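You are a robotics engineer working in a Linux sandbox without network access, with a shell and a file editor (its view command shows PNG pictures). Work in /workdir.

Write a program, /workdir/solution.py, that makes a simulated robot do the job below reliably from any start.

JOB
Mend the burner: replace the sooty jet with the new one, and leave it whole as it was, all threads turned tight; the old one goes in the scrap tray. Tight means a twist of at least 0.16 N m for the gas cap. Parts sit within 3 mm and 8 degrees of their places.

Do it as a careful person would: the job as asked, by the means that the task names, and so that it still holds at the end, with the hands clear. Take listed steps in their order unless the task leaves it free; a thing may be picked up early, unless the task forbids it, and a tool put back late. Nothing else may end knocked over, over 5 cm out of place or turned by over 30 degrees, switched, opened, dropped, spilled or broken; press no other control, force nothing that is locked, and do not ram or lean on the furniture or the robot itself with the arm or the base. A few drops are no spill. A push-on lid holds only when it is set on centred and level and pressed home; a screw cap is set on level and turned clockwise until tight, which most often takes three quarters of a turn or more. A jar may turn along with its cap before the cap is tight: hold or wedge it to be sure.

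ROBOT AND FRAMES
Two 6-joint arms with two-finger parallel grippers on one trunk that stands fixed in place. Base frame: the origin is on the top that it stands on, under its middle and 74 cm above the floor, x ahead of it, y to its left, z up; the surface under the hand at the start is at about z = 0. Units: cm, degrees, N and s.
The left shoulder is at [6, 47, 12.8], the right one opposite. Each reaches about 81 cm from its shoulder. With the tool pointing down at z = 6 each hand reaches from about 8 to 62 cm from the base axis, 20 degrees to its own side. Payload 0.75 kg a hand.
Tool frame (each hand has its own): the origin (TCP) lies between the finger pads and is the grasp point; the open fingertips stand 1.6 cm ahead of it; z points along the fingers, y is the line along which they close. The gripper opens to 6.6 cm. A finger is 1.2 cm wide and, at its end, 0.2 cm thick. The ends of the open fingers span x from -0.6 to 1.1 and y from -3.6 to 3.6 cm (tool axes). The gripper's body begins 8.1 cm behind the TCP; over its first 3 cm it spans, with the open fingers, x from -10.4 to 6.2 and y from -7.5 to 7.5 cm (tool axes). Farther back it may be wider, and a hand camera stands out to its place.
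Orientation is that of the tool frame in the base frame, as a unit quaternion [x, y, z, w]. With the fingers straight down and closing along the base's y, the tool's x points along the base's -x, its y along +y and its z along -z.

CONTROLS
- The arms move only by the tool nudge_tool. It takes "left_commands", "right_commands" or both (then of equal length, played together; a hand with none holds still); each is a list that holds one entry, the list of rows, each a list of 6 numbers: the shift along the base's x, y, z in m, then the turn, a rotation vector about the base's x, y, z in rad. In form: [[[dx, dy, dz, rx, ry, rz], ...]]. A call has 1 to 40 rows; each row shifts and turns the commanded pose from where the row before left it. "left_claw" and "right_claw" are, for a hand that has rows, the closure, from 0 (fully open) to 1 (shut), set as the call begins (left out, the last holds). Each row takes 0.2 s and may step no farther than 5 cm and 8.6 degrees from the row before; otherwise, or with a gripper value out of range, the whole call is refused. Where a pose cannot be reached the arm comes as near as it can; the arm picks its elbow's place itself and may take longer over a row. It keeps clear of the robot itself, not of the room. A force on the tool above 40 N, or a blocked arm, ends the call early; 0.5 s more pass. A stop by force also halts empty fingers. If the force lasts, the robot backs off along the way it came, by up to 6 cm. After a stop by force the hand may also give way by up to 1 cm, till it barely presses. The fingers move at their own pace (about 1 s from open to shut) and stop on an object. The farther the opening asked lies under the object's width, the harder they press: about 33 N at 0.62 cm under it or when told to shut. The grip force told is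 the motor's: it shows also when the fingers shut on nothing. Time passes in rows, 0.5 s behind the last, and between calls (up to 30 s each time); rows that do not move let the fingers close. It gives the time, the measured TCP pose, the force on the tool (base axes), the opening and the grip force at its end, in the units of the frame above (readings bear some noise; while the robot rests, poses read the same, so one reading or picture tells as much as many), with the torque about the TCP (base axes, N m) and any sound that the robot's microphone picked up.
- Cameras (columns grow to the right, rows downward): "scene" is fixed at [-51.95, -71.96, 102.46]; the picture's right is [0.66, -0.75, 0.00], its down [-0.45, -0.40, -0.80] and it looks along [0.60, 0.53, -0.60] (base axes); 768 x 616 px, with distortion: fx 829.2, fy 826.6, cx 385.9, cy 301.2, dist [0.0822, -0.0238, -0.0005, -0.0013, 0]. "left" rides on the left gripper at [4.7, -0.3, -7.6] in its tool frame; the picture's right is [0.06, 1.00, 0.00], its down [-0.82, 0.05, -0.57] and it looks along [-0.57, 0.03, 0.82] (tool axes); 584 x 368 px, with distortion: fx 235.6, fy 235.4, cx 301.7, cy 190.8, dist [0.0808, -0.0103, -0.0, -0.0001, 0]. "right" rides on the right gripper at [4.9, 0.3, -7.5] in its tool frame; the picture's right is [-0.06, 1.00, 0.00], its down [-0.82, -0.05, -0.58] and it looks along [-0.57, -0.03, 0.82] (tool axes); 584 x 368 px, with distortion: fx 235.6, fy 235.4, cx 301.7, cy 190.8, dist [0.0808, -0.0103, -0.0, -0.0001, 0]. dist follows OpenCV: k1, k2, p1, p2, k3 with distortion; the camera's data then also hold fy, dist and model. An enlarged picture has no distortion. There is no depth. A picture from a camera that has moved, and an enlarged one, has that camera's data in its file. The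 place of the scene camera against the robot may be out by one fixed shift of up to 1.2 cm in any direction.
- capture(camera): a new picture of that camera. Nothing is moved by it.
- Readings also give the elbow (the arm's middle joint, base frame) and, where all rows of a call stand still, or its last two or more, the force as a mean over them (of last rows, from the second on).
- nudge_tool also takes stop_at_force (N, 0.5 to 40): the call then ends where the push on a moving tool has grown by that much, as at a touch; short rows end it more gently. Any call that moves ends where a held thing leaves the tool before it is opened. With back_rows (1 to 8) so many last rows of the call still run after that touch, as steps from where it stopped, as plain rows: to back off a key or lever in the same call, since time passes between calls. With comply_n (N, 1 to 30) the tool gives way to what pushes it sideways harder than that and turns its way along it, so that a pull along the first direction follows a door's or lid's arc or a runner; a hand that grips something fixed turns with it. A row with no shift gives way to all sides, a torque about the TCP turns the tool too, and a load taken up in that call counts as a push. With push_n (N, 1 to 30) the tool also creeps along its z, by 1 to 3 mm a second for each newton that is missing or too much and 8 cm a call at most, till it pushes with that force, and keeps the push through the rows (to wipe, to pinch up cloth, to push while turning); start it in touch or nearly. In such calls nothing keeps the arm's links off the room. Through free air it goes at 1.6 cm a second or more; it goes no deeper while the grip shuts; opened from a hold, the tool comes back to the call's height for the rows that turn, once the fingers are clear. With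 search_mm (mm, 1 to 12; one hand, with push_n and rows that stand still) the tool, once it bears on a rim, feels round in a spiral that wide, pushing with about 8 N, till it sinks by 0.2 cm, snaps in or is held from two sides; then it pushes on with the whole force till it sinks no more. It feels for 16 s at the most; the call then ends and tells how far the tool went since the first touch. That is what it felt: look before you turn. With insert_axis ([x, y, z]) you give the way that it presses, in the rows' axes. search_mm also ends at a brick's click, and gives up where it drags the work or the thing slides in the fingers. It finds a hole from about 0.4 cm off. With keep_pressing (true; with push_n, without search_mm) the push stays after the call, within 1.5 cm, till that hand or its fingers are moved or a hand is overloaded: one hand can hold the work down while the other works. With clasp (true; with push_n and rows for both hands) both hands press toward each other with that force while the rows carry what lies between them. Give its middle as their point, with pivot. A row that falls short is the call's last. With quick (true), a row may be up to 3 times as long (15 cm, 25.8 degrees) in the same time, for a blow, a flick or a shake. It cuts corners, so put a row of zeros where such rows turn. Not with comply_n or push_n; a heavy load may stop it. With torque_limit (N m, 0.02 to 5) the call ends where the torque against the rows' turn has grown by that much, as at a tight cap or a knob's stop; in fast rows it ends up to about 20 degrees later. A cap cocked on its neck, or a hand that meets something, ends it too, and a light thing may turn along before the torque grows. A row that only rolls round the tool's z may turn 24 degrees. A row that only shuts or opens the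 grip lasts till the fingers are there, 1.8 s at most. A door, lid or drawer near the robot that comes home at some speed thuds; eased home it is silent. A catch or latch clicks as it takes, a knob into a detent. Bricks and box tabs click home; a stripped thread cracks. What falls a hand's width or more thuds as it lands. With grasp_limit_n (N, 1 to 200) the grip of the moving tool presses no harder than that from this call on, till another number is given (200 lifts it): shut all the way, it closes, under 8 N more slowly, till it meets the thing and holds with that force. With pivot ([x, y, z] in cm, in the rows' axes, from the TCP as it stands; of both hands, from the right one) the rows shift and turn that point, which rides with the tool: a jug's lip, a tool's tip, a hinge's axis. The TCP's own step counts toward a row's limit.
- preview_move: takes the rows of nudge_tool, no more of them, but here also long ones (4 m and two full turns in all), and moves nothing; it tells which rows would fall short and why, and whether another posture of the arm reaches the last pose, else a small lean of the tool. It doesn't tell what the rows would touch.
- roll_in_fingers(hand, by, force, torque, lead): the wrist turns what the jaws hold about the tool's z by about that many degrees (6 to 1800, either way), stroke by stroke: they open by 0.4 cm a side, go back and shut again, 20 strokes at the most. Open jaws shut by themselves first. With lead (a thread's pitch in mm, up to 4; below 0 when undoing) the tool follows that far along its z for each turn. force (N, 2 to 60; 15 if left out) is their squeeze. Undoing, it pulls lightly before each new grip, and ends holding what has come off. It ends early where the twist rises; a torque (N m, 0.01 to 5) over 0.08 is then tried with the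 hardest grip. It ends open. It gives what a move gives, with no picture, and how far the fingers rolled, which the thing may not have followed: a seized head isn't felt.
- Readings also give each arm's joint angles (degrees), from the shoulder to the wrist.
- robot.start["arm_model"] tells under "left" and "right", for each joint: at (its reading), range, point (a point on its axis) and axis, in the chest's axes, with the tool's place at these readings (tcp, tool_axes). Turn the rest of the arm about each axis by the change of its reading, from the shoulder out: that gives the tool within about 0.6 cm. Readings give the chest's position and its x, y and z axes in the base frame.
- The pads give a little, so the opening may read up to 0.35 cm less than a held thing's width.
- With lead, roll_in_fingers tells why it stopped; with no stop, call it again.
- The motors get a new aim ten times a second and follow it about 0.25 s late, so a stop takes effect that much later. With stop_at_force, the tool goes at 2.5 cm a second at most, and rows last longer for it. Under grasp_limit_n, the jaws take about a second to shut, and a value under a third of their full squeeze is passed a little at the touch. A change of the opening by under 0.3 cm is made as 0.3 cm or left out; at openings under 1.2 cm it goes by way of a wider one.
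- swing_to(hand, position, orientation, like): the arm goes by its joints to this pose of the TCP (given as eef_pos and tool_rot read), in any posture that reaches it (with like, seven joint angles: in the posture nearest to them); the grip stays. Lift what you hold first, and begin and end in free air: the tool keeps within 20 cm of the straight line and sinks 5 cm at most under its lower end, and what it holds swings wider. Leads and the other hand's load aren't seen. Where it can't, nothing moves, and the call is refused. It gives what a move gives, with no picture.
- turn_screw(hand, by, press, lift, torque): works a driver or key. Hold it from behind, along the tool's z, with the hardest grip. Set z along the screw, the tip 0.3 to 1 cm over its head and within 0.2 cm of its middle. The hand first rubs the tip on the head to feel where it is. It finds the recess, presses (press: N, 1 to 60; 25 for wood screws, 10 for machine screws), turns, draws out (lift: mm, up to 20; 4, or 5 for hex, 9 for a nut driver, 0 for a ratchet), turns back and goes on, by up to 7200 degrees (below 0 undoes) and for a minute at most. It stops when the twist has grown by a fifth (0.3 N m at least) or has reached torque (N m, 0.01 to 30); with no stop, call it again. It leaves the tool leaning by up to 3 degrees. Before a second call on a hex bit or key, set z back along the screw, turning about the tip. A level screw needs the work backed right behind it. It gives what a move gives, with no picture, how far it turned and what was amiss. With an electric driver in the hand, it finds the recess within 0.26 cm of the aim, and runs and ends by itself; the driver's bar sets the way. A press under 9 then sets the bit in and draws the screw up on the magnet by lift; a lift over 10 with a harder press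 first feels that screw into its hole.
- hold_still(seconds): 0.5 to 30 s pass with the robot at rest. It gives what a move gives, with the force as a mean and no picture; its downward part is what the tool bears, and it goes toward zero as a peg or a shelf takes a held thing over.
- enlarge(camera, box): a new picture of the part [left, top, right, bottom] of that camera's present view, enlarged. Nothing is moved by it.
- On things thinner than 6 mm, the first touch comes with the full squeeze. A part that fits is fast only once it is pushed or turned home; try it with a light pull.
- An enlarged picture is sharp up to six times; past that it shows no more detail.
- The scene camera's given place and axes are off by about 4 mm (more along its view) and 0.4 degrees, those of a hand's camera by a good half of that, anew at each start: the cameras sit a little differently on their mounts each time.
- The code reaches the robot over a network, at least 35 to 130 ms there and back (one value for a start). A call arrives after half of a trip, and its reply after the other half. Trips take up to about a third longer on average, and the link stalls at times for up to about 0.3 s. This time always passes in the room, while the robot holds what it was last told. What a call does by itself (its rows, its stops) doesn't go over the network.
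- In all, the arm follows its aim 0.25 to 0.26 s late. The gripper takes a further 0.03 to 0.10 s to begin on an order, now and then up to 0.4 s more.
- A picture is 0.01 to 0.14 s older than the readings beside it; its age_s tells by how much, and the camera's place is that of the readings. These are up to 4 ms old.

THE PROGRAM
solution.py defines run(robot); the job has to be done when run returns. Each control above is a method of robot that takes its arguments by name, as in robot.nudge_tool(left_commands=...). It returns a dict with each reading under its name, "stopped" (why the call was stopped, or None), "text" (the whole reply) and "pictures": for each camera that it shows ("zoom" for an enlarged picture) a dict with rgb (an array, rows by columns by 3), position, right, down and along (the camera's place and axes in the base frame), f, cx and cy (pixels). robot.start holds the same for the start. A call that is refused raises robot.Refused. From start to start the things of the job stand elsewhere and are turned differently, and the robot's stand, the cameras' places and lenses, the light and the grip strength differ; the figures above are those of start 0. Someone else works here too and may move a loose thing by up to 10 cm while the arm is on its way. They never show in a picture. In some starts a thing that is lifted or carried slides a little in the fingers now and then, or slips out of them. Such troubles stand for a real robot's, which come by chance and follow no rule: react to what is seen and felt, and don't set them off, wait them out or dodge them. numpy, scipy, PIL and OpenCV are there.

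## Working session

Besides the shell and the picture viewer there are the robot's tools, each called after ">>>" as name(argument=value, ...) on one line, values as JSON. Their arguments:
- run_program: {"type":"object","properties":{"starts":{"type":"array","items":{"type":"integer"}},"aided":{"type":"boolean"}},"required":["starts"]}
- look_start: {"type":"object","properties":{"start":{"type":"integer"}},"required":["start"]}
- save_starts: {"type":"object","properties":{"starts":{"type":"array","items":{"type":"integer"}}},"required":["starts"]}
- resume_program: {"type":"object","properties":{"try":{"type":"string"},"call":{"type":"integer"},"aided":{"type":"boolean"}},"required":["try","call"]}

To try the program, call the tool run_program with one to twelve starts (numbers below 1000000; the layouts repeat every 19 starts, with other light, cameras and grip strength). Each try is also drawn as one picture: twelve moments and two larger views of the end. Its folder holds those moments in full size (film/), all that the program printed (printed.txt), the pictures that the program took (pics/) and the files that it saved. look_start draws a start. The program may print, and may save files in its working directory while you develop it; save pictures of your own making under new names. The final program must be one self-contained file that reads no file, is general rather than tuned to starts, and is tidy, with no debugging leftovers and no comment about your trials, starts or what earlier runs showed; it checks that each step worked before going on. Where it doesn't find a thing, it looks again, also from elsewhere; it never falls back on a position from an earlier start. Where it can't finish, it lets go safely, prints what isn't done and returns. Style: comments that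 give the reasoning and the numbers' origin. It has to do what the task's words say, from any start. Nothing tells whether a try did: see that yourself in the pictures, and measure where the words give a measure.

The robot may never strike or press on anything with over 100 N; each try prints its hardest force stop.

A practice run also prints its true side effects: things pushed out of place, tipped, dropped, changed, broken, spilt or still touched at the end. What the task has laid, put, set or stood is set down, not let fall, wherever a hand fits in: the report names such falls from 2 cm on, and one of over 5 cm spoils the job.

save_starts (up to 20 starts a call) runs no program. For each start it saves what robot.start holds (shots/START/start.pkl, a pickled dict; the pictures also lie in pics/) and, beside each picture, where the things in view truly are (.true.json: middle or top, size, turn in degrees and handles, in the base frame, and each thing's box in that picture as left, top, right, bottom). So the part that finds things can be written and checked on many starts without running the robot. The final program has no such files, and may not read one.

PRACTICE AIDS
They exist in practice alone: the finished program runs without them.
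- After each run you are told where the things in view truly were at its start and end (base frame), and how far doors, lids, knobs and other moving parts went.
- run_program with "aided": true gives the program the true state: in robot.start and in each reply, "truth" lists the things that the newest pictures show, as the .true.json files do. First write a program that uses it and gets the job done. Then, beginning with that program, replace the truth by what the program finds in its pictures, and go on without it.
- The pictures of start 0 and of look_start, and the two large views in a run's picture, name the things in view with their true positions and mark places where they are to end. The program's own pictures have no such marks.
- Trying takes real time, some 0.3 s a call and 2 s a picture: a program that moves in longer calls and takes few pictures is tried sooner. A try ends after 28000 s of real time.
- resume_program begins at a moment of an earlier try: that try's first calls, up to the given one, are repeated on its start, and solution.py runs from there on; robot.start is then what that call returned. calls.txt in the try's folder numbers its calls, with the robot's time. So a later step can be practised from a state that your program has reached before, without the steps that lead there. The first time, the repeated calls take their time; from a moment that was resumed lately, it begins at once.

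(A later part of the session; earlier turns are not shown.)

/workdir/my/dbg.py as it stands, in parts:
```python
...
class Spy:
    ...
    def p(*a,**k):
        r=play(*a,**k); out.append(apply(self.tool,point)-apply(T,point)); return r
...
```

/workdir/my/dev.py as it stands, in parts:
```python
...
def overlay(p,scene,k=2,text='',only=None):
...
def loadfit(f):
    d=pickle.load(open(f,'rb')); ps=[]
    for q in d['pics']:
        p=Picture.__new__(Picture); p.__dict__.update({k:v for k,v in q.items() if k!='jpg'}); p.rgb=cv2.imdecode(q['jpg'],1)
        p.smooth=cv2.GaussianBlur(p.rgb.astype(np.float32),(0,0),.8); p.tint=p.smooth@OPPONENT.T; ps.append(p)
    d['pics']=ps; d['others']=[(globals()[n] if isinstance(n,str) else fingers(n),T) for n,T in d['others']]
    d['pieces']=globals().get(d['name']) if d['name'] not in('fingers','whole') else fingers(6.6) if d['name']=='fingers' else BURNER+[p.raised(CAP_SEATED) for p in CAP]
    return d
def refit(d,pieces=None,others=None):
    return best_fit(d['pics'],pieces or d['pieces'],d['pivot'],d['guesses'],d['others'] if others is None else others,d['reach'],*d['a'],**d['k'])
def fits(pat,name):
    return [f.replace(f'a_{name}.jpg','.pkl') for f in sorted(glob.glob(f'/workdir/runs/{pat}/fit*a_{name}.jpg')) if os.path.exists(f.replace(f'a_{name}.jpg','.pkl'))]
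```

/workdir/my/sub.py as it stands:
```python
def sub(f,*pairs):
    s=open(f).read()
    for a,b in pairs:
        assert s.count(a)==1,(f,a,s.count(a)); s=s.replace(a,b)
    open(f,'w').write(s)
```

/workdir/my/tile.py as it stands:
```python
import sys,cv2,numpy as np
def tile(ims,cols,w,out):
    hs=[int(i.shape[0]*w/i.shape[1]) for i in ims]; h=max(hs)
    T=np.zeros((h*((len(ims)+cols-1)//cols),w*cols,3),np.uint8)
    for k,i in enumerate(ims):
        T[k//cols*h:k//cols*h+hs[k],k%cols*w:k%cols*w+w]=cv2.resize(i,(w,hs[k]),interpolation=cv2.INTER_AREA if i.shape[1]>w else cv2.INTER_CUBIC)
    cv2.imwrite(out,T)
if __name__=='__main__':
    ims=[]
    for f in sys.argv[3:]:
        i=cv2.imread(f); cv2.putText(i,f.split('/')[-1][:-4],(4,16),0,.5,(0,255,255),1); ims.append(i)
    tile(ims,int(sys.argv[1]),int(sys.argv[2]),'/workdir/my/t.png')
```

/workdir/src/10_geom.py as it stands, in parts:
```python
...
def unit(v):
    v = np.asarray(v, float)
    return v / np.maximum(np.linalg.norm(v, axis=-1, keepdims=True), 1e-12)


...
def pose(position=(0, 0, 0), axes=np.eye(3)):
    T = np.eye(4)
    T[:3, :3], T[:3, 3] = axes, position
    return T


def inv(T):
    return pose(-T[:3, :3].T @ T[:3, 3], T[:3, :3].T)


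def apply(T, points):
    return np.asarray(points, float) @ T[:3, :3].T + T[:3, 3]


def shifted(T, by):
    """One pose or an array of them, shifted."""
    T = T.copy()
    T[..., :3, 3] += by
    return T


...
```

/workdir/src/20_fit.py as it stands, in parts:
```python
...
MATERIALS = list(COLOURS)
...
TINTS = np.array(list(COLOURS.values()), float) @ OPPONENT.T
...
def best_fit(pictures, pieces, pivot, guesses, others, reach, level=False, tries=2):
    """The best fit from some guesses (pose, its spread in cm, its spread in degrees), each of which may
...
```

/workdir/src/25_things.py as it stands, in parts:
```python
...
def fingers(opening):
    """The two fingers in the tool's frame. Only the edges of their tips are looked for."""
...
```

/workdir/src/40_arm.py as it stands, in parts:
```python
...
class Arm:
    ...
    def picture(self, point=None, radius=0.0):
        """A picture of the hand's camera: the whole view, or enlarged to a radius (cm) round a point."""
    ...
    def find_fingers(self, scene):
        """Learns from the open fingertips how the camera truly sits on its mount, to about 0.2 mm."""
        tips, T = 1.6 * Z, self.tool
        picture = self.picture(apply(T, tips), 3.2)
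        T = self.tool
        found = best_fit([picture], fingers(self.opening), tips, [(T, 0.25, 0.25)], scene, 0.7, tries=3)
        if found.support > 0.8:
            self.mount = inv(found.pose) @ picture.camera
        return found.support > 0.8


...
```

```bash
cd /workdir && cat src/70_job.py src/80_cap.py src/90_run.py
```

```text
# ------------------------------------------------------------------------------------------------
# Handling the parts.
# ------------------------------------------------------------------------------------------------
def upright(host, height, depth, spots=((0, 0),)):
    return Place(host, spun([pose((*spot, height)) for spot in spots], ALL_ROUND), depth)


def followed(T, before, after, part):
    """The tool's pose T, moved as a part's axis has moved; the part's spin is left out."""
    old, new = apply(before, part.grip * Z), apply(after, part.grip * Z)
    return shifted(turned(T, rotvec(swing(before[:3, 2], after[:3, 2])), old), new - old)


def alike(T, other, cm, degrees):
    d = difference(T, other)
    return np.linalg.norm(d[:3]) < cm and np.linalg.norm(d[3:]) < degrees


class Handler(Planner):
    def sight_host(self, arm, place, point):
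        """Fits what holds a place, round a point of it. False if that had to be sought anew."""
        host = place.host if place else None
        if host is self.tray:
            picture = arm.picture(host.middle, host.radius + 2)
            if not self.look(arm, picture, host, [(host.pose, (1, 1, 0.15), (0.3, 0.3, 8))], 2.0, True):
                self.seek(host)
                return False
        elif isinstance(host, Part):
            self.locate(arm, host)
        elif host:
            self.anchor(arm, arm.picture(point, 7.0), host)
        return True

    def locate(self, arm, part):
        """Fits a part close to where it should be, from where the arm is."""
        place, T = part.place, part.pose
        if place and place.depth:
            self.sight_host(arm, place, part.middle)
            guesses, reach = [(T, 0.15, (1, 1, 20)) for T in part.spins(T)], 0.7
        elif abs(T[2, 2]) > 0.7:
            guesses, reach = [(T, (1, 1, 0.15), (1, 1, 20))], 1.5
        else:
            guesses, reach = [(turned(respun(T, Z), np.radians(yaw) * Z, part.middle), (1, 0.2, 1), (4, 10, 10))
                              for yaw in (0, -15, 15)], 1.5
        picture = arm.picture(part.middle, part.radius + reach)
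        return self.look(arm, picture, part, guesses, reach, reach > 1, tries=3)

    def inspect(self, part):
        """Fits a part from the side, where it shows if it stands proud of its seat."""
        for elevations in ((20, 30), (40, 50), (60, 70)):
            arm = self.face(part.middle, 20, choices=[elevations])
            if arm and self.locate(arm, part):
                return True
        return False

    def sight_load(self, arm):
        """Fits the part in the fingers, where it may have slid or swung."""
        part = arm.load
        picture = arm.picture(part.middle, part.radius + 1.0)
        tool, spread = arm.tool, ((0.08, 0.08, 0.25), (2, 2, 20))
        same = [(T, *spread) for T in part.spins(part.pose)]
        moved = [(turned(backed(T, slid), np.radians(swung) * tool[:3, 1], apply(tool, Z)), 0.2, (5, 5, 20))
                 for T, *_ in same for slid in (0, 0.5) for swung in (0, -12, 12, -25, 25)]
        for guesses, reach, least in ((same, 0.3, 0.85), (moved, 0.8, 0.8), (same, 0.3, SEEN)):
            if self.look(arm, picture, part, guesses, reach, tries=3, least=least):
                arm.hold = inv(tool) @ part.pose
                break

    def sits(self, part, place):
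        """Whether a part, as last seen, is in a place."""
        if place.host is self.tray:
            return (np.abs(apply(inv(self.tray.pose), part.middle)) < (4.6, 6.1, 2.0)).all()
        if not place.depth:
            return True
        seat = place.nearest(part.pose[:3, 3])
        return np.linalg.norm(part.middle - apply(seat, part.pivot)) < 0.3 and angle(part.pose[:3, 2], seat[:3, 2]) < 6

    def find_again(self, part, *places):
        """Finds a part that is not where it was thought to be: in one of these places, or on the bench."""
        last = part.pose
        for place in places:
            if place and place.depth:
                part.place, part.pose = place, place.nearest(last[:3, 3])
                if np.linalg.norm(part.pose[:2, 3] - last[:2, 3]) < 3:
                    arm = self.face(part.middle + part.length * Z, 16)
                    if arm and self.locate(arm, part):
                        return
        part.place, part.pose = None, last
        self.seek(part)

    def pick(self, part, goal):
        """Takes a part. Gives the arm that holds it and the place to put it, or None after a miss."""
        for allowed in (0.3, 0.5, 0.8, 1.2):
            arm, T, opening, place = self.choose_grasp(part, goal)
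            self.travel(arm, arm.chain.solve(backed(T, STAND_OFF)))
            arm.jaws(opening)
            before = part.pose
            if not self.locate(arm, part):
                self.find_again(part, part.place)
                continue
            planned, T = T, followed(T, before, part.pose, part)
            if alike(T, planned, allowed, 15 * allowed):
                break
        else:
            return None
        if not (arm.home_in(T, -4 * T[:3, 2], 0.12, tries=3) and arm.shut_on(part)):
            arm.jaws(opening)
            arm.glide(backed(T, STAND_OFF))
            return None
        # The fingers have pushed the part's axis into their middle plane.
        hold = inv(arm.tool) @ part.pose
        flat = pose(apply(hold, part.grip * Z) * (1, 0, 1), swing(hold[:3, 2], hold[:3, 2] * (1, 0, 1)) @ hold[:3, :3])
        arm.load, arm.hold = part, flat @ pose(-part.grip * Z)
        T, height = arm.chain.forward(arm.meant), arm.tool[2, 3]
        arm.glide(shifted(T, 0.9 * Z), cm=0.4)
        depth = part.place.depth if part.place else 0.0
        if part is self.cap and depth and arm.tool[2, 3] < height + 0.35:
            arm.glide(T)
            self.let_go(arm)
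            raise Stuck("the gas cap is still on its thread")
        arm.glide(shifted(T, (depth + 3) * Z))
        return arm, place

    def let_go(self, arm):
        arm.jaws(arm.load.width + GRIPS[0][1])
        arm.glide(backed(arm.chain.forward(arm.meant), STAND_OFF), cm=1.2)

    def insert(self, arm, T, depth):
        """Lowers the held part into or over its host till the tool is at T. False if it stays on the rim."""
        arm.home_in(shifted(T, (depth + 0.35) * Z), 1.5 * Z, 0.08, arm.hold[:3, 3])
        arm.glide(shifted(T, -0.05 * Z), cm=0.5)
        # On its way down the cap may catch on the jet's head and then again on the neck.
        before = np.inf
        while T[2, 3] + 0.25 < arm.tool[2, 3] < before - 0.3:
            before = arm.tool[2, 3]
            arm.feel_in()
        return arm.tool[2, 3] <= T[2, 3] + 0.25

    def put(self, arm, place):
        """Puts the held part in a place, or else lays it on the bench. True if it is then seen in the place."""
        part, goal = arm.load, place
        for attempt in range(8):
            T = self.choose_setting(arm, place) if attempt < 6 else None
            if T is None:
                place = self.lying_room(part)
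                T = self.choose_setting(arm, place)
                if T is None:
                    raise Failed(f"there is no room to put the {part.name} down")
            self.travel(arm, arm.chain.solve(shifted(T, (place.depth + 2.5) * Z)))
            if not self.sight_host(arm, place, (T @ arm.hold)[:3, 3] + place.depth * Z):
                continue
            self.sight_load(arm)
            planned, T = T, self.choose_setting(arm, place)
            if T is None or not alike(T, planned, 1.2, 10):
                continue
            if not place.depth:
                arm.home_in(shifted(T, 0.8 * Z), 1.5 * Z, 0.3)
                arm.glide(T, cm=0.5)
                break
            if self.insert(arm, T, place.depth):
                break
            arm.glide(shifted(T, (place.depth + 4) * Z))
            arm.correct_aim(0.7)
        else:
            raise Failed(f"the {part.name} could not be put down")
        self.let_go(arm)
        part.place = place
        if place.depth:
            part.pose = respun(place.nearest(part.pose[:3, 3]), part.pose[:3, 1])
        elif abs(part.pose[2, 2]) < 0.7:
            part.pose = shifted(part.pose, -0.3 * Z)
        if not self.locate(arm, part):
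            self.find_again(part, place)
        return place is goal and self.sits(part, goal)

    def bring(self, part, goal):
        """Brings a part to a place, whatever slips or is moved on the way."""
        for _ in range(8):
            try:
                held = self.pick(part, goal)
                if held and self.put(*held) and held[1] is goal:
                    return
            except Lost:
                self.find_again(part, part.place, goal)
                if (goal.depth or goal.host is self.tray) and self.sits(part, goal):
                    return
        raise Failed(f"the {part.name} could not be brought to its place")


# ------------------------------------------------------------------------------------------------
# The job. As the leaflet shows, the jet hangs loose in the burner's neck, the filter stands on its
# spigot in the jet's head, and the cap is screwed over both: the cap's is the only thread.
# ------------------------------------------------------------------------------------------------
class Job(Handler):
    STROKE = 160        # the last joint turns this far to either side; its stops are at 175
    # Twists (N m) as read at the wrist: the 0.16 asked with up to 0.15 of the joint's friction on
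    # top, and the one aimed for, which is still well short of where the fingers slip.
    TIGHT, AMPLY_TIGHT = 0.31, 0.44

    def __init__(self, robot):
        super().__init__(robot)
        self.neck = upright(self.burner, NECK_TOP - JET_HEAD, JET_HEAD)
        filter_top = NECK_TOP - JET_HEAD + JET_LENGTH - SPIGOT + FILTER_LENGTH
        self.thread = upright(self.burner, CAP_LOOSE, filter_top - CAP_LOOSE)
        self.old_head, self.new_head = (upright(jet, JET_LENGTH - SPIGOT, SPIGOT) for jet in (self.old_jet, self.new_jet))
        self.shelf = upright(self.rack, RACK_TOP - SPIGOT, SPIGOT, ((0, 5.02), (0, -5.02)))
        self.scrap = self.lying_room(self.old_jet, [(0, 0)], self.tray, TRAY_FLOOR)

    def over_cap(self, roll):
        """Sets an open hand round the cap's knurl, upright and centred, so that its last joint alone turns it."""
        cap = self.cap
        arm = min(self.arms, key=lambda arm: np.linalg.norm(arm.chain.shoulder - cap.middle))

        def grasp():
            q = arm.chain.solve(pose((*self.burner.pose[:2, 3], cap.pose[2, 3] + cap.grip + 0.9), DOWN))
            return arm.chain.forward(np.r_[q[:5], roll])

        self.travel(arm, arm.chain.solve(backed(grasp(), STAND_OFF)))
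        arm.jaws(arm.OPEN)
        self.sight_host(arm, self.thread, cap.middle)
        arm.home_in(grasp(), 3 * Z, 0.08)
        return arm

    def leave_cap(self, arm):
        arm.jaws(self.cap.width + 2)
        arm.glide(backed(arm.chain.forward(arm.meant), STAND_OFF), cm=1.2)

    def turn_cap(self, height, force=200, **options):
        """Turns the cap, stroke by stroke, till its rim should be at a height. False if that ends early."""
        cap = self.cap
        sense = np.sign(cap.pose[2, 3] - height)        # clockwise is positive
        sink = sense * PITCH * self.STROKE / 180
        arm = self.over_cap(-sense * self.STROKE)
        free = False
        for stroke in range(int(np.ceil((cap.pose[2, 3] - height) / sink))):
            if stroke:
                arm.jaws(cap.width + 2)
                arm.roll(-2 * sense * self.STROKE)
            # A stop comes half a second late, so the cap meets its seat slowly.
            start, step = arm.q[5], 6 if cap.pose[2, 3] - sink < CAP_SEATED + 0.08 else 22
            free = arm.shut_on(cap, force) and arm.roll(2 * sense * self.STROKE, sink, step, **options)
            cap.pose[2, 3] = np.clip(cap.pose[2, 3] - PITCH * (arm.q[5] - start) / 360, CAP_SEATED, CAP_LOOSE)
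            if not free:
                break
        self.leave_cap(arm)
        return free

    def tighten(self):
        """Winds the soft wrist up against the seated cap, which adds some 0.2 N m for each degree."""
        arm = self.over_cap(0)
        twist = 0.0
        if arm.shut_on(self.cap):
            for _ in range(35):
                arm.roll(0.8)
                twist = max(twist, -arm.twist)
                slipping = twist > self.TIGHT and -arm.twist < twist - 0.12
                if twist > self.AMPLY_TIGHT or slipping:
                    break
        self.leave_cap(arm)
        return twist > self.TIGHT

    def take_cap_off(self):
        self.cap.place = self.thread
        for _ in range(6):
            if self.turn_cap(CAP_LOOSE + 0.05):
                try:
                    return self.bring(self.cap, self.standing_room(self.cap))
                except Stuck:
                    pass
            self.inspect(self.cap)
            self.cap.pose[2, 3] = min(self.cap.pose[2, 3], CAP_LOOSE)
        raise Failed("the gas cap does not come off")

    def take_filter_out(self):
        for part, place in ((self.old_jet, self.neck), (self.filter, self.old_head)):
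            part.place, part.pose = place, place.poses[0, 0]
        self.bring(self.filter, self.shelf)

    def install(self, part, place):
        for _ in range(3):
            self.bring(part, place)
            if self.inspect(part) and self.sits(part, place):
                return
        raise Failed(f"the {part.name} does not sit right")

    def put_cap_on(self):
        """The cap is run down with half the grip, which slips at the seat, and is tightened only once
        it is seen to be down. One that binds on the way is taken off and set on anew."""
        for attempt in range(3):
            if attempt:
                self.take_cap_off()
            self.install(self.cap, self.thread)
            for _ in range(4):
                self.turn_cap(CAP_SEATED - 0.25, force=16, torque_limit=0.1)
                if self.inspect(self.cap) and self.cap.pose[2, 3] < CAP_SEATED + 0.15 and self.tighten():
                    return
        raise Failed("the gas cap does not screw home")

    def check_scrap(self):
        """Someone may have moved the sooty jet since, or the tray with the jet in it."""
        jet = self.old_jet
        inside = inv(self.tray.pose) @ jet.pose
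        self.seek(self.tray)
        jet.pose = self.tray.pose @ inside
        if not self.locate(self.active, jet):
            self.find_again(jet)
        if not self.sits(jet, self.scrap):
            self.bring(jet, self.scrap)

    def stand_back(self):
        """Sets down what the working hand may still hold, and takes it clear."""
        arm = self.active
        if arm and arm.load:
            self.put(arm, (self.standing_room if arm.load is self.cap else self.lying_room)(arm.load))
        if self.active:
            self.park(self.active)


def run(robot):
    job = Job(robot)
    steps = [
        ("look over the bench", job.survey),
        ("take the gas cap off", job.take_cap_off),
        ("stand the filter in the rack", job.take_filter_out),
        ("lay the sooty jet in the scrap tray", lambda: job.bring(job.old_jet, job.scrap)),
        ("fit the new jet", lambda: job.install(job.new_jet, job.neck)),
        ("fit the filter", lambda: job.install(job.filter, job.new_head)),
        ("screw the gas cap on tight", job.put_cap_on),
        ("check the scrap tray", job.check_scrap),
    ]
    try:
        while steps:
            steps[0][1]()
            steps.pop(0)
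        print("The burner is mended, and the sooty jet lies in the scrap tray.")
    except (Failed, robot.Refused) as trouble:
        print(f"Stopped because {trouble}. Not done: {'; '.join(name for name, _ in steps)}.")
    try:
        job.stand_back()
    except (Failed, robot.Refused) as trouble:
        print(f"The hands are not clear, because {trouble}.")
```

```bash
cd /workdir && cat my/dbg.py my/e7.py my/dev.py my/t26.py my/build.sh my/sum.py
```

```text
# ---- development only ----
import pickle, time, traceback, os
np.set_printoptions(precision=2,suppress=True,linewidth=200)
LOG=open('log.txt','w'); NOW=[0.]; NFIT=[0]; NCALL=[0]; BENCH=[None]
def say(*a):
    print(f'{NOW[0]:6.1f} #{NCALL[0]}',*a,file=LOG,flush=True)
def overlay(p,scene,text=''):
    im=(255*(p.rgb[:,:,::-1]/255.)**.75).astype(np.uint8).copy()
    pieces,T=scene[0]; o=Outline(p,pieces,T,scene[1:])
    if len(o.points):
        px,n=o.place(T); m,_,w=o.match(T,3)
        for a,b,c in zip(px,m,w):
            ok=c>.3 and np.linalg.norm(a-b)<1.5
            cv2.circle(im,tuple((a*16).astype(int)),14,(0,255,255) if ok else (255,0,255),-1,cv2.LINE_AA,4)
    cv2.putText(im,text,(5,16),0,.55,(255,255,255),1)
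    return im
def nameof(q): return next((n for n in ('BURNER','CAP','FILTER','OLD_JET','NEW_JET','RACK','TRAY','LEAFLET') if len(globals()[n])==len(q) and all(a.middle is b.middle for a,b in zip(q,globals()[n]))),None)
_best_fit=best_fit
def best_fit(pictures,pieces,pivot,guesses,others,reach,*a,**k):
    t=time.process_time(); f=_best_fit(pictures,pieces,pivot,guesses,others,reach,*a,**k); NFIT[0]+=1
    name=nameof(pieces) or ('fingers' if len(pieces)==4 else 'whole')
    G=guesses[0][0]; d=apply(f.pose,pivot)-apply(G,pivot)
    say(f'  fit{NFIT[0]} {name} sup {f.support:.2f} at',apply(f.pose,pivot),'moved',d,'rot',np.degrees(rotvec(f.pose@inv(G))).round(1),'z',f.pose[:3,2],f'{time.process_time()-t:.1f}s')
    for i,p in enumerate(pictures): cv2.imwrite(f'fit{NFIT[0]:03d}{"abc"[i]}_{name}.jpg',overlay(p,[(pieces,f.pose)]+list(others),f'{NFIT[0]} {name} {f.support:.2f}'),[1,88])
    pickle.dump(dict(pics=[{k:v for k,v in p.__dict__.items() if k not in('smooth','tint','rgb')}|dict(jpg=cv2.imencode('.png',p.rgb)[1]) for p in pictures],name=name,pivot=pivot,guesses=guesses,others=[(nameof(q) or float(q[0].corners[0,1]*2+.02),T) for q,T in others],held=bool(BENCH[0] and any(a.load and nameof(a.load.pieces)==name for a in BENCH[0].arms)),reach=reach,a=a,k=k,pose=f.pose,support=f.support),open(f'fit{NFIT[0]:03d}.pkl','wb')) if KEEP else None
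    return f
KEEP=True
class Spy:
    def __init__(s,robot): s._r=robot; s.start=robot.start; s.Refused=robot.Refused; s.truth={}
    def __getattr__(s,n):
        f=getattr(s._r,n)
        def g(**k):
            r=f(**k); NOW[0]=r.get('time_s',NOW[0]); NCALL[0]+=1; s.last=r
            for t in r.get('truth',[]) or []:
                if 'centre' in t:
                    o=s.truth.get(t['name']); s.truth[t['name']]=t
                    if not o or any(o.get(k)!=t.get(k) for k in('centre','yaw','tilt')): say('    truth',t['name'],t['centre'],t.get('yaw'),t.get('tilt'))
            if n not in('capture','enlarge'):
                h='left' if 'left_commands' in k else 'right' if 'right_commands' in k else (BENCH[0].active.side if BENCH[0] and BENCH[0].active else 'right')
                o={a:round(b,2) if isinstance(b,float) else b for a,b in k.items() if 'commands' not in a and b!=200}; snd=[l for l in r['text'].split('\n') if 'sound' in l or 'heard' in l or 'felt' in l]; snd+=[l for l in r['text'].split('\n') if 'first touch' in l]
                say('   ',n[:5],h[0],len(k.get(h+'_commands',[[]])[0]),o or '','F',np.array(r[h+'_contact_force']).round(0),'Tz',r[h+'_ft_torque'][2],'op',r[h+'_opening'],'STOP '+r['stopped'] if r['stopped'] else '',*snd)
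            return r
        return g
def trace(cls,*names):
    for n in names:
        def w(f,n):
            def g(self,*a,**k):
                say('>',n,*[getattr(x,'name',None) or getattr(x,'side','') for x in a if hasattr(x,'name') or hasattr(x,'side')])
                if isinstance(self,Bench): BENCH[0]=self
                return f(self,*a,**k)
            return g
        setattr(cls,n,w(getattr(cls,n),n))
_home=Arm.home_in
def home_in(self,T,back,tol,point=np.zeros(3),tries=5):
    play=self.play; out=[]
    def p(*a,**k):
        r=play(*a,**k); out.append(apply(self.tool,point)-apply(T,point)); return r
    self.play=p
    try: return _home(self,T,back,tol,point,tries)
    finally: del self.play; say('  home_in',tol,*out,'rot',difference(self.tool,T)[3:].round(1))
Arm.home_in=home_in
trace(Bench,'seek','learn','park'); trace(Handler,'pick','put','insert','find_again'); trace(Job,'turn_cap','over_cap')
_glide=Arm.glide
def glide(self,T,*a,**k):
    r=_glide(self,T,*a,**k); say('  glide miss',difference(self.tool,T)); return r
Arm.glide=glide
_travel=Arm.travel
def travel(self,q,scene):
    _travel(self,q,scene); say('  travel miss',difference(self.tool,self.chain.forward(q)))
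Arm.travel=travel
_cg=Planner.choose_grasp
def cg(self,part,place):
    arm,T,op,to=r=_cg(self,part,place); h=inv(T)@part.pose
    say(f'  grasp {arm.side} slant {np.degrees(np.arctan2(-h[0,2],-h[2,2])):.0f} spread {op-part.width:.2f} lean {angle(T[:3,2],-Z):.0f} side {np.degrees(np.arcsin(T[2,1])):.0f}',arm.chain.solve(T).round(),'' if to is place else 'STAGE'); return r
Planner.choose_grasp=cg
def snap(job,tag):
    L=lambda a:None if a is None else np.asarray(a).tolist()
    pl={id(v):k for k,v in job.__dict__.items() if isinstance(v,Place)}
    st=dict(call=NCALL[0],active=job.active and job.active.side,things={t.name:(L(t.pose),pl.get(id(getattr(t,'place',None)))) for t in job.things},
      arms=[{k:L(getattr(a,k)) for k in('errors','mount','told_mount','q','aim','meant','doubt','way','hold','opening')}|dict(load=a.load and a.load.name) for a in job.arms])
    open(f'snap_{tag}.txt','w').write(repr(st)); say('SNAP',tag)
def restore(robot,st,start):
    keep=robot.start; robot.start=start; job=Job(robot); job.sure=.15; BENCH[0]=job; NCALL[0]=st['call']
    for t in job.things:
        T,p=st['things'][t.name]; t.pose=None if T is None else np.array(T); t.place=p and getattr(job,p)
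    for a,d in zip(job.arms,st['arms']):
        for k,v in d.items(): setattr(a,k,np.array(v) if isinstance(v,list) else v)
        a.load=next((t for t in job.things if t.name==d['load']),None); a.chain.set_errors(a.errors)
        if a.side==st['active']: job.active=a
    return job



def _snapper(n):
    f=getattr(Job,n)
    def g(self,*a,**k):
        tag=n+''.join('_'+x.name.replace(' ','') for x in a if hasattr(x,'name'))
        BENCH[0]=self; say('>>',tag)
        try: r=f(self,*a,**k)
        except Failed as e: say('FAILED',tag,repr(e)); raise
        snap(self,tag); return r
    setattr(Job,n,g)
for _n in ('survey','take_cap_off','take_filter_out','install','put_cap_on','check_scrap','bring'): _snapper(_n)
trace(Job,'inspect','tighten','stand_back')
_run=run
def run(robot):
    L=lambda v:{k:L(x) for k,x in v.items() if k not in('rgb','truth','text')} if isinstance(v,dict) else np.asarray(v).tolist()
    open('snap_start.txt','w').write(repr(L(robot.start)))
    try: _run(Spy(robot))
    except Exception: print(traceback.format_exc()[-500:]); say(traceback.format_exc())
import json,glob,sys,os,pickle,time
sys.path.insert(0,'/workdir/my')
from tile import tile
for _f in sorted(glob.glob('/workdir/src/[0-8]*.py')): exec(compile(open(_f).read(),_f,'exec'))
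np.set_printoptions(precision=3,suppress=True,linewidth=200)
def loadpic(f):
    f=f[:-4] if f.endswith('.png') else f
    if not os.path.exists(f+'.json'):
        a,b=f.split("/"); f=(glob.glob(f"/workdir/runs/{a}/pics/{b}*.json") or glob.glob(f"/workdir/runs/{a}*/pics/{b}*.json"))[0][:-5]
    c=json.load(open(f+'.json')); c['rgb']=cv2.imread(f+'.png')[:,:,::-1].copy(); return Picture(c)
def overlay(p,scene,k=2,text='',only=None):
    im=cv2.resize(p.rgb[:,:,::-1],None,fx=k,fy=k,interpolation=cv2.INTER_CUBIC)
    im=(255*(im/255.)**.75).astype(np.uint8)
    for i,(pieces,T) in enumerate(scene[:only]):
        if not any(q.outline for q in pieces): continue
        o=Outline(p,pieces,T,scene[:i]+scene[i+1:])
        if not len(o.points): continue
        px,n=o.place(T); m,_,w=o.match(T,3)
        for a,b,c in zip(px,m,w):
            ok=c>.3 and np.linalg.norm(a-b)<1.5
            cv2.circle(im,tuple(((a+.5)*k*16-8).astype(int)),int(16*max(1,k*.7)),(0,255,255) if ok else (255,0,255),-1,cv2.LINE_AA,4)
    cv2.putText(im,text,(5,14*k),0,.45*k,(255,255,255),k)
    return im
def truths(s):
    d={}
    for f in glob.glob(f'/workdir/shots/{s}/pics/*.true.json'):
        j=json.load(open(f))
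        for t in (j if isinstance(j,list) else j.get('things',j.get('truth',[]))):
            if 'centre' in t: d[t['name']]=t
    return d
def loadcal(run,n,side,tag='survey'):
    """a picture of a run with the camera's pose as calibrated at that snap"""
    p=loadpic(f'{run}/{picno(run,n):03d}'); st=eval(open(f'/workdir/runs/{run}/snap_{tag}.txt').read()); a=st['arms'][side=='right']
    s=pickle.load(open(f"/workdir/shots/{int(run.split('start')[1])%19}/start.pkl",'rb'))
    told,ch=(Chain(s['arm_model'][side],np.array(s['chest position'])) for _ in range(2)); ch.set_errors(np.array(a['errors']))
    tool=ch.forward(told.solve(p.camera@inv(np.array(a['told_mount'])))); p.camera=tool@np.array(a['mount'])
    return p,tool,st
def picno(run,call):
    calls=[int(l.split()[0]) for l in open(f'/workdir/runs/{run}/calls.txt') if l.split()[-1] in('capture','enlarge')]
    files=sorted(int(os.path.basename(f)[:3]) for f in glob.glob(f'/workdir/runs/{run}/pics/*.png') if not os.path.basename(f).startswith('000'))
    assert len(calls)==len(files),(len(calls),len(files))
    return files[calls.index(call)]
def loadfit(f):
    d=pickle.load(open(f,'rb')); ps=[]
    for q in d['pics']:
        p=Picture.__new__(Picture); p.__dict__.update({k:v for k,v in q.items() if k!='jpg'}); p.rgb=cv2.imdecode(q['jpg'],1)
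        p.smooth=cv2.GaussianBlur(p.rgb.astype(np.float32),(0,0),.8); p.tint=p.smooth@OPPONENT.T; ps.append(p)
    d['pics']=ps; d['others']=[(globals()[n] if isinstance(n,str) else fingers(n),T) for n,T in d['others']]
    d['pieces']=globals().get(d['name']) if d['name'] not in('fingers','whole') else fingers(6.6) if d['name']=='fingers' else BURNER+[p.raised(CAP_SEATED) for p in CAP]
    return d
def refit(d,pieces=None,others=None):
    return best_fit(d['pics'],pieces or d['pieces'],d['pivot'],d['guesses'],d['others'] if others is None else others,d['reach'],*d['a'],**d['k'])
def fits(pat,name):
    return [f.replace(f'a_{name}.jpg','.pkl') for f in sorted(glob.glob(f'/workdir/runs/{pat}/fit*a_{name}.jpg')) if os.path.exists(f.replace(f'a_{name}.jpg','.pkl'))]
from dev import *
for f in fits('019*','fingers'):
    d=loadfit(f); r=refit(d); print(f[14:],round(d['support'],2),round(r.support,2),r.pose[:3,3]-d['pose'][:3,3])
#!/bin/bash
# usage: build.sh [extra files appended]  (no args: the final program)
cd /workdir
if [ $# -eq 0 ]; then cat src/[0-9]*.py > solution.py; else cat src/[0-8]*.py "$@" > solution.py; fi
python3 -m py_compile solution.py && wc -l solution.py
import sys,re
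for run in sys.argv[1:]:
    print('=====',run); L=open(run+'/log.txt').read().split('\n'); after=False; tight=False; tw=[]; caps=[]
    for l in L:
        m=re.search(r'fit\d+ (\w+) sup ([\d.]+)',l); show=False
        if 'SNAP survey' in l: after=True; print(l)
        if m and float(m[2])<.78 and (after or m[1] in('whole','fingers')): show=True; l=l[:l.find(' rot ')]
        if re.search(r'STOP|FAILED|find_again|STAGE|sound|heard|Trace|Error|hold_',l): show=True; l=re.sub(r'stopped in row|; the commanded pose is now the measured one|\(\w+ hand\)|\'insert_axis.*?\]','',l)
        if after and '> seek' in l: show=True
        if ' grasp ' in l and (float(re.search(r'spread ([\d.]+)',l)[1])<1.7): show=True
        if '> tighten' in l: tight=True; tw=[]
        if tight and re.search(r'nudge . 2  F',l): tw.append(re.search(r'Tz (\S+)',l)[1])
        if tight and 'glide miss' in l: tight=False; print('   tighten Tz',*tw)
        if 'truth gas cap' in l: caps.append(l.split(']')[1].split()[0]+'@'+l.split(']')[0].split()[-1])
        if 'SNAP install_gascap' in l: caps[:]=caps[-1:]
        if 'SNAP put_cap_on' in l: print('   cap yaw',*caps)
        if show: print(l[:190])
```

```bash
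cd /workdir && export OMP_NUM_THREADS=1 && cat > my/t27.py <<'E'
from dev import *
ims=[]
for n in (9,10,11):
    d=loadfit(f'/workdir/runs/019_start6/fit{n:03d}.pkl'); p=d['pics'][0]
    ims.append(overlay(p,[(d['pieces'],d['guesses'][0][0])],k=1,text='guess'))
    r=refit(d); ims.append(overlay(p,[(d['pieces'],r.pose)],k=1,text=f'{r.support:.2f}'))
    print(p.size,p.f, (inv(d['guesses'][0][0])@r.pose)[:3,3])
cv2.imwrite('/workdir/my/t.png',np.vstack([np.hstack(ims[i:i+2]) for i in (0,2,4)]))
E
cd my && python3 t27.py
```

```text
[584 372] [595. 595.] [-0.248 -0.014 -0.339]
[584 372] [595. 595.] [-0.186 -0.521 -0.561]
[584 372] [595. 595.] [-0.246 -0.014 -0.353]
```

View /workdir/my/t.png

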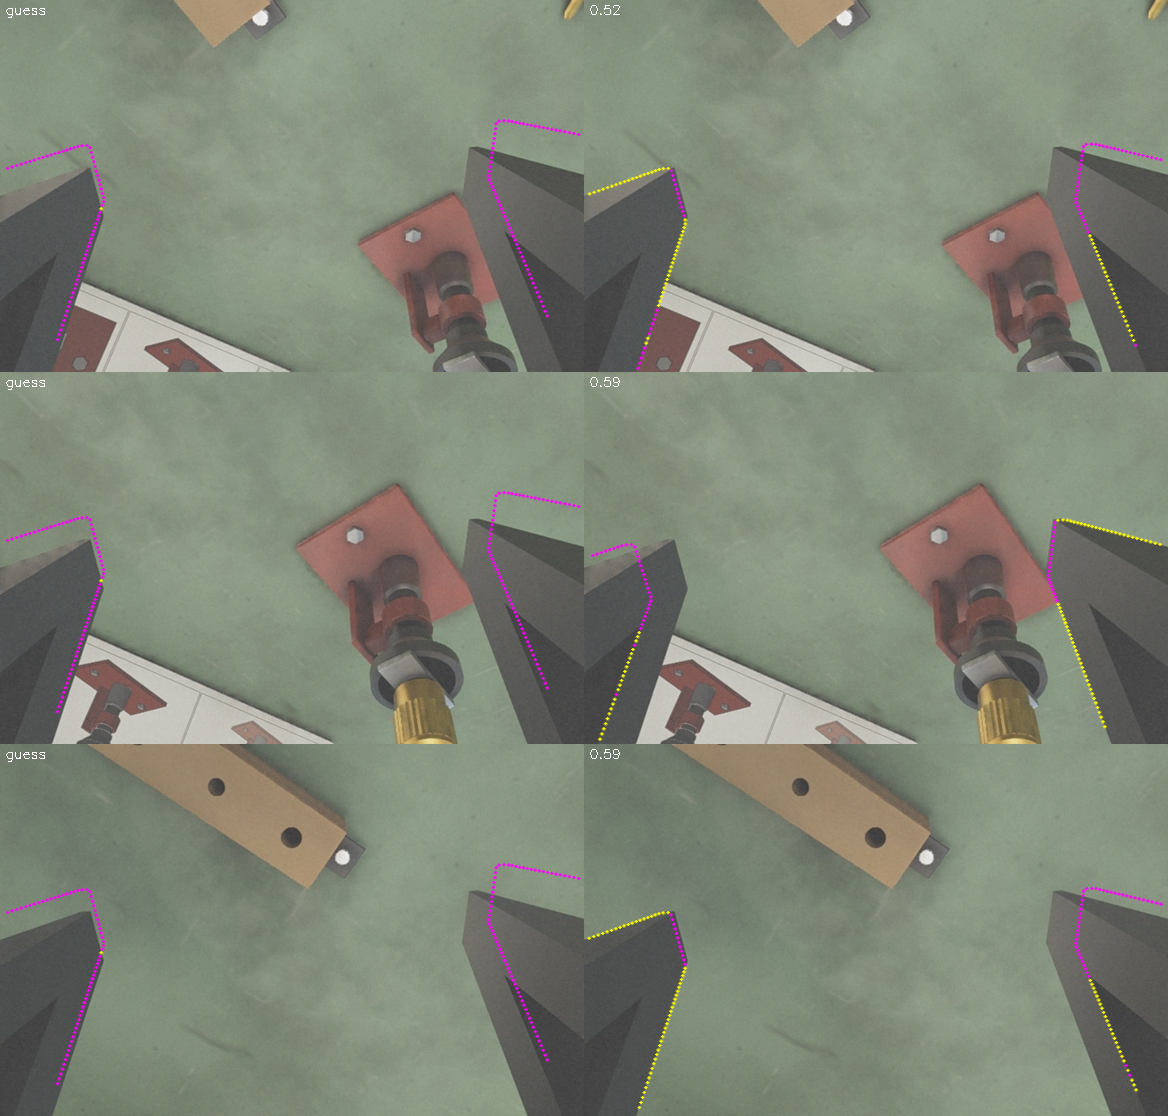

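```bash
cd /workdir && export OMP_NUM_THREADS=1 && cat > my/t27.py <<'E'
from dev import *
for f in fits('019*','fingers')+fits('018*','fingers'):
    d=loadfit(f); p=d['pics'][0]; T=d['guesses'][0][0]; tips=1.6*Z
    view=unit(apply(T,tips)-p.eye)
    t=time.time()
    r=best_fit([p],fingers(6.6),tips,[(shifted(T,k*view),.25,.25) for k in (0,-.3,.3,-.6,.6,-.9,.9)],d['others'],0.9,tries=4)
    print(f[14:],round(d['support'],2),round(r.support,2),(inv(T)@r.pose)[:3,3],r.pose[:3,3]-d['pose'][:3,3],round(time.time()-t,1))
E
cd my && python3 t27.py
```

```text
019_start11/fit004.pkl 0.9 0.77 [-0.126  0.149  0.286] [ 0.001 -0.003 -0.009] 0.2
019_start11/fit009.pkl 0.97 0.95 [-0.165 -0.295  0.271] [ 0.004  0.007 -0.014] 0.1
019_start12/fit004.pkl 0.9 0.75 [-0.211  0.224  0.198] [0.006 0.002 0.018] 0.1
019_start12/fit009.pkl 1.0 1.0 [-0.159 -0.189  0.065] [-0.001  0.     0.002] 0.1
019_start5/fit004.pkl 1.0 1.0 [ 0.349 -0.139 -0.482] [-0.     0.     0.003] 0.1
019_start5/fit009.pkl 1.0 1.0 [ 0.108  0.316 -0.157] [-0.     0.001  0.003] 0.1
019_start6/fit004.pkl 1.0 1.0 [ 0.193 -0.031 -0.097] [ 0.    -0.     0.002] 0.1
019_start6/fit009.pkl 0.63 0.75 [-0.601 -0.276  0.452] [ 0.428  0.22  -1.112] 0.2
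019_start6/fit010.pkl 0.64 0.92 [-0.601 -0.277  0.453] [ 0.43   0.209 -1.115] 0.1
019_start6/fit011.pkl 0.6 1.0 [-0.603 -0.277  0.457] [ 0.327 -0.063 -0.855] 0.1
019_start8/fit006.pkl 0.88 0.75 [ 0.004 -0.049  0.007] [ 0.001 -0.003 -0.012] 0.2
019_start8/fit011.pkl 1.0 1.0 [-0.23   0.126  0.171] [ 0.004  0.007 -0.014] 0.1
019_start9/fit002.pkl 0.99 1.0 [ 0.058  0.059 -0.26 ] [ 0.001 -0.004 -0.014] 0.1
019_start9/fit007.pkl 0.98 0.99 [-0.02   0.048  0.253] [ 0.004  0.007 -0.015] 0.1
```

```bash
cd /workdir && export OMP_NUM_THREADS=1 && cat > my/p1.py <<'E'
from sub import sub
sub('/workdir/src/40_arm.py',
('''        found = best_fit([picture], fingers(self.opening), tips, [(T, 0.25, 0.25)], scene, 0.7, tries=3)
''','''        view = unit(apply(T, tips) - picture.eye)       # the camera's place is least sure along its view
        guesses = [(shifted(T, cm * view), 0.25, 0.25) for cm in np.linspace(-1.2, 1.2, 9)]
        found = best_fit([picture], fingers(self.opening), tips, guesses, scene, 0.9, tries=5)
'''))
E
cd my && python3 p1.py && cat > t28.py <<'E'
from dev import *
ims=[]
for name in ('FILTER','CAP','OLD_JET','NEW_JET'):
  last=None
  for f in fits('01[89]*',name):
    d=loadfit(f)
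    if not d.get('held'): continue
    key=d['pics'][0].rgb[::40,::40].tobytes()
    print(name,f[14:],round(d['support'],2),len(d['guesses']),'same' if key==last else '')
    if key!=last and name in('FILTER','CAP'): ims.append(cv2.resize(overlay(d['pics'][0],[(d['pieces'],d['pose'])]+d['others'],k=1,text=f[14:]+f" {d['support']:.2f}",only=1),(584,368)))
    last=key
while len(ims)%3: ims.append(0*ims[0])
cv2.imwrite('/workdir/my/t.png',np.vstack([np.hstack(ims[i:i+3]) for i in range(0,min(len(ims),12),3)]))
E
python3 t28.py
```

```text
FILTER 019_start12/fit038.pkl 0.86 1 
FILTER 019_start12/fit057.pkl 0.96 1 
FILTER 019_start9/fit024.pkl 0.88 1 
FILTER 019_start9/fit043.pkl 0.87 1 
CAP 019_start11/fit024.pkl 1.0 1 
CAP 019_start12/fit032.pkl 0.85 1 
CAP 019_start12/fit068.pkl 0.78 1 
CAP 019_start12/fit069.pkl 0.78 10 same
CAP 019_start12/fit070.pkl 0.78 1 same
CAP 019_start5/fit024.pkl 0.98 1 
CAP 019_start8/fit026.pkl 0.99 1 
CAP 019_start9/fit018.pkl 0.94 1 
CAP 019_start9/fit052.pkl 0.94 1 
OLD_JET 019_start12/fit044.pkl 1.0 3 
OLD_JET 019_start9/fit030.pkl 1.0 3 
NEW_JET 019_start12/fit048.pkl 0.99 3 
NEW_JET 019_start9/fit034.pkl 1.0 3 
```

View /workdir/my/t.png

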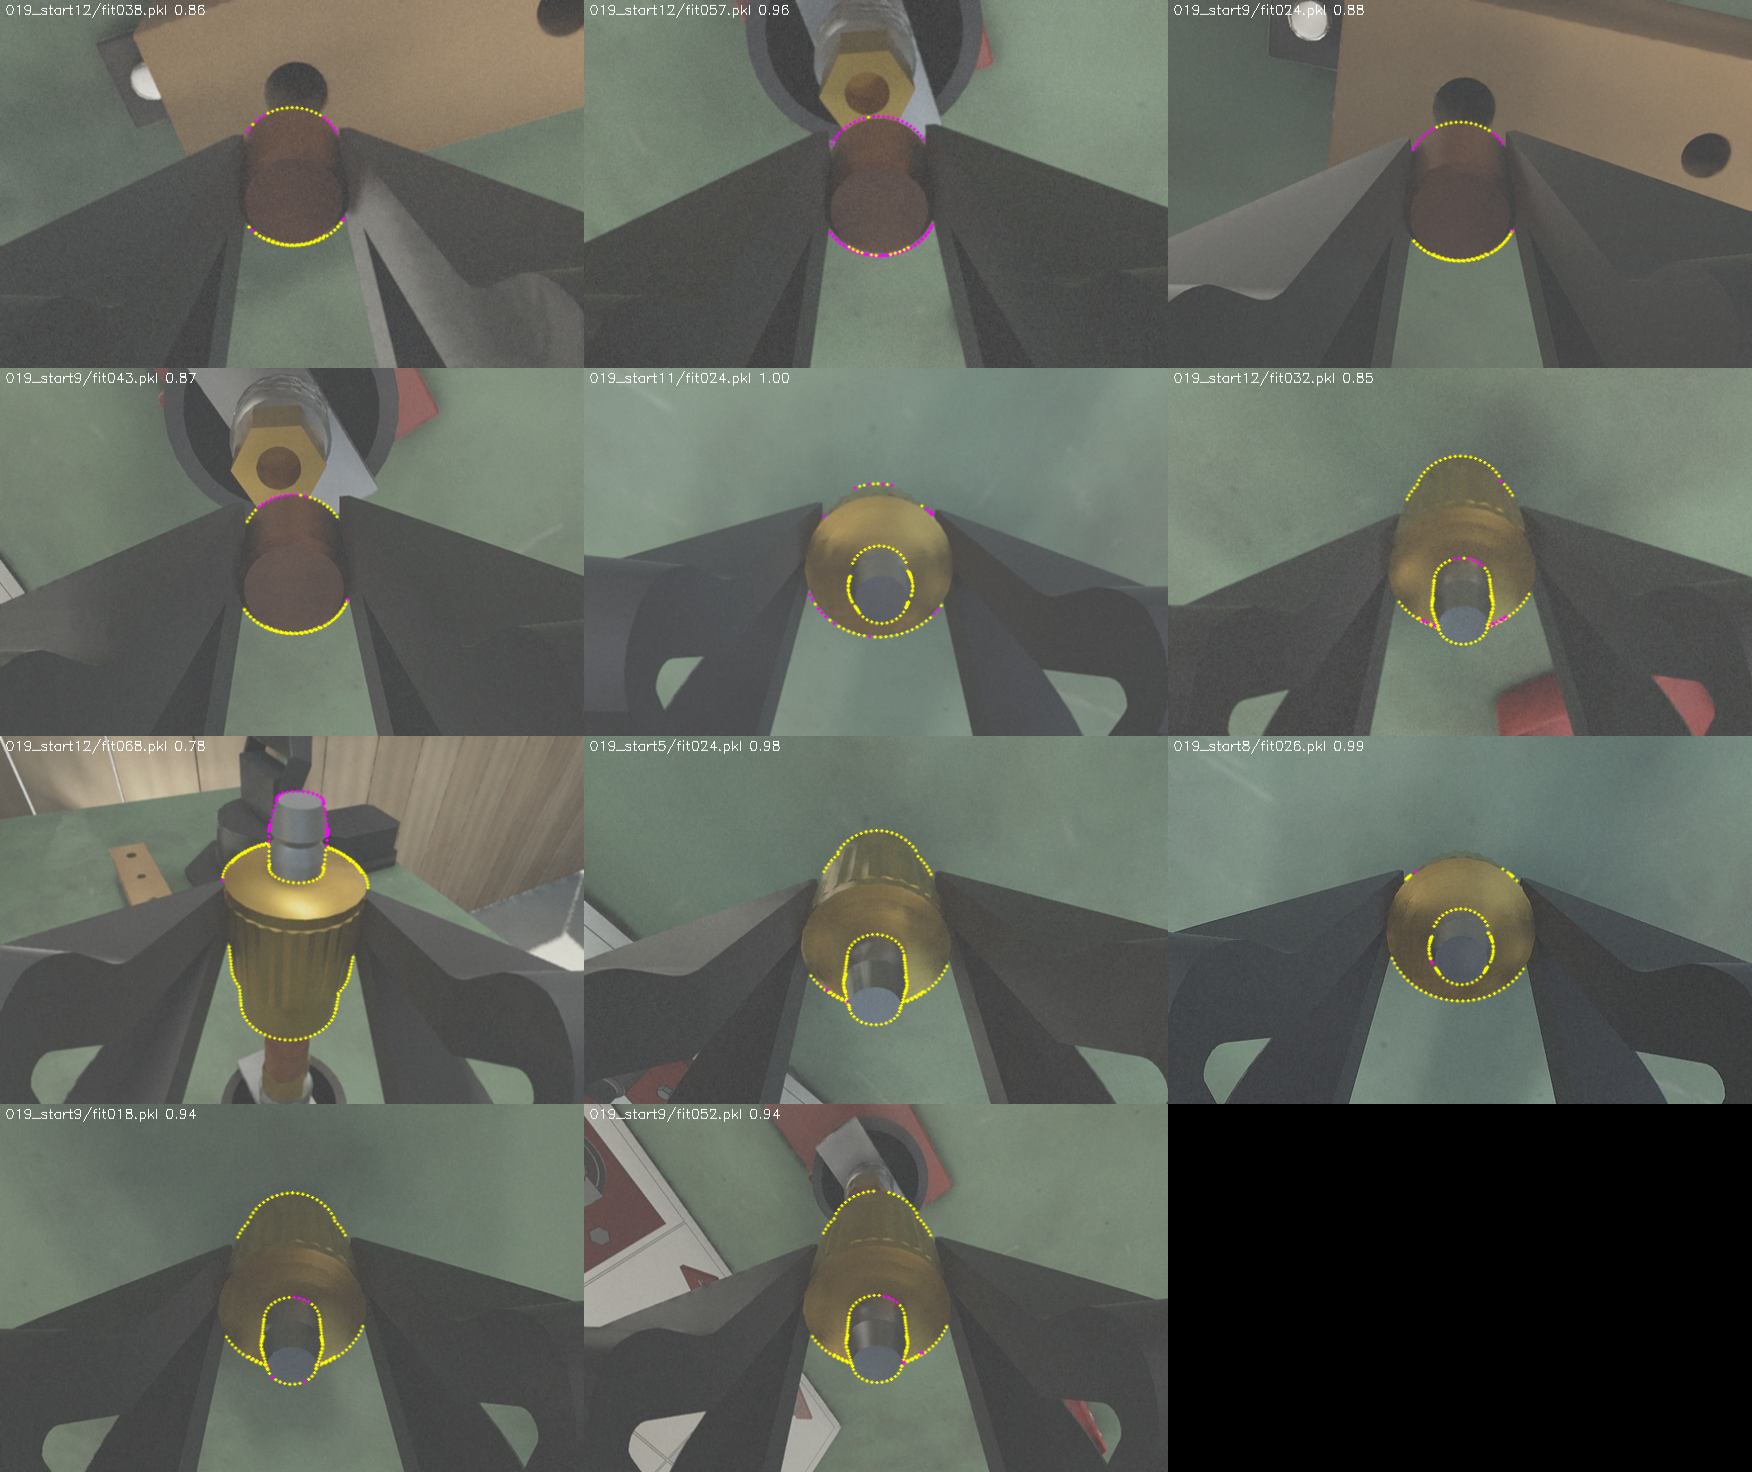

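```bash
cd /workdir/my && export OMP_NUM_THREADS=1 && cat > t29.py <<'E'
from dev import *
import dev, copy
N=len(MATERIALS); T0=TINTS.copy()
def shaded(pieces):
    out=[copy.copy(p) for p in pieces]
    for p in out: p.material+=N
    return out
for name in ('FILTER','CAP','OLD_JET','NEW_JET'):
  for f in fits('01[89]*',name):
    d=loadfit(f)
    if not d.get('held') or len(d['guesses'])>5: continue
    row=[];P=[]
    for k in (1,.75,.6,.45):
        dev.TINTS=np.vstack([T0,k*T0]); r=refit(d,shaded(d['pieces'])); row.append(round(r.support,2)); P.append(r.pose[:3,3])
    print(name,f[14:],round(d['support'],2),row,np.linalg.norm(np.array(P)-d['pose'][:3,3],axis=1))
E
python3 t29.py
```

```text
FILTER 019_start12/fit038.pkl 0.86 [0.86, 0.98, 0.99, 0.99] [0.    0.016 0.016 0.014]
FILTER 019_start12/fit057.pkl 0.96 [0.96, 0.99, 0.99, 1.0] [0.    0.006 0.006 0.011]
FILTER 019_start9/fit024.pkl 0.88 [0.88, 0.95, 0.94, 0.94] [0.    0.002 0.002 0.002]
FILTER 019_start9/fit043.pkl 0.87 [0.87, 1.0, 1.0, 1.0] [0.    0.005 0.007 0.01 ]
CAP 019_start11/fit024.pkl 1.0 [1.0, 1.0, 0.99, 0.98] [0.    0.013 0.017 0.012]
CAP 019_start12/fit032.pkl 0.85 [0.85, 0.95, 0.95, 0.92] [0.    0.145 0.146 0.099]
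CAP 019_start12/fit068.pkl 0.78 [0.78, 0.76, 0.75, 0.75] [0.    0.01  0.01  0.006]
CAP 019_start12/fit070.pkl 0.78 [0.78, 0.76, 0.75, 0.75] [0.    0.01  0.01  0.006]
CAP 019_start5/fit024.pkl 0.98 [0.98, 0.99, 0.96, 0.92] [0.    0.007 0.008 0.009]
CAP 019_start8/fit026.pkl 0.99 [0.99, 0.99, 0.99, 0.98] [0.    0.008 0.02  0.027]
CAP 019_start9/fit018.pkl 0.94 [0.94, 0.94, 0.94, 0.9] [0.    0.001 0.002 0.004]
CAP 019_start9/fit052.pkl 0.94 [0.94, 0.94, 0.92, 0.92] [0.    0.004 0.003 0.003]
OLD_JET 019_start12/fit044.pkl 1.0 [1.0, 1.0, 1.0, 1.0] [0.    0.001 0.002 0.002]
OLD_JET 019_start9/fit030.pkl 1.0 [1.0, 1.0, 1.0, 1.0] [0.    0.    0.001 0.001]
NEW_JET 019_start12/fit048.pkl 0.99 [0.99, 1.0, 1.0, 1.0] [0.    0.003 0.005 0.004]
NEW_JET 019_start9/fit034.pkl 1.0 [1.0, 1.0, 1.0, 0.99] [0.    0.001 0.002 0.002]
```

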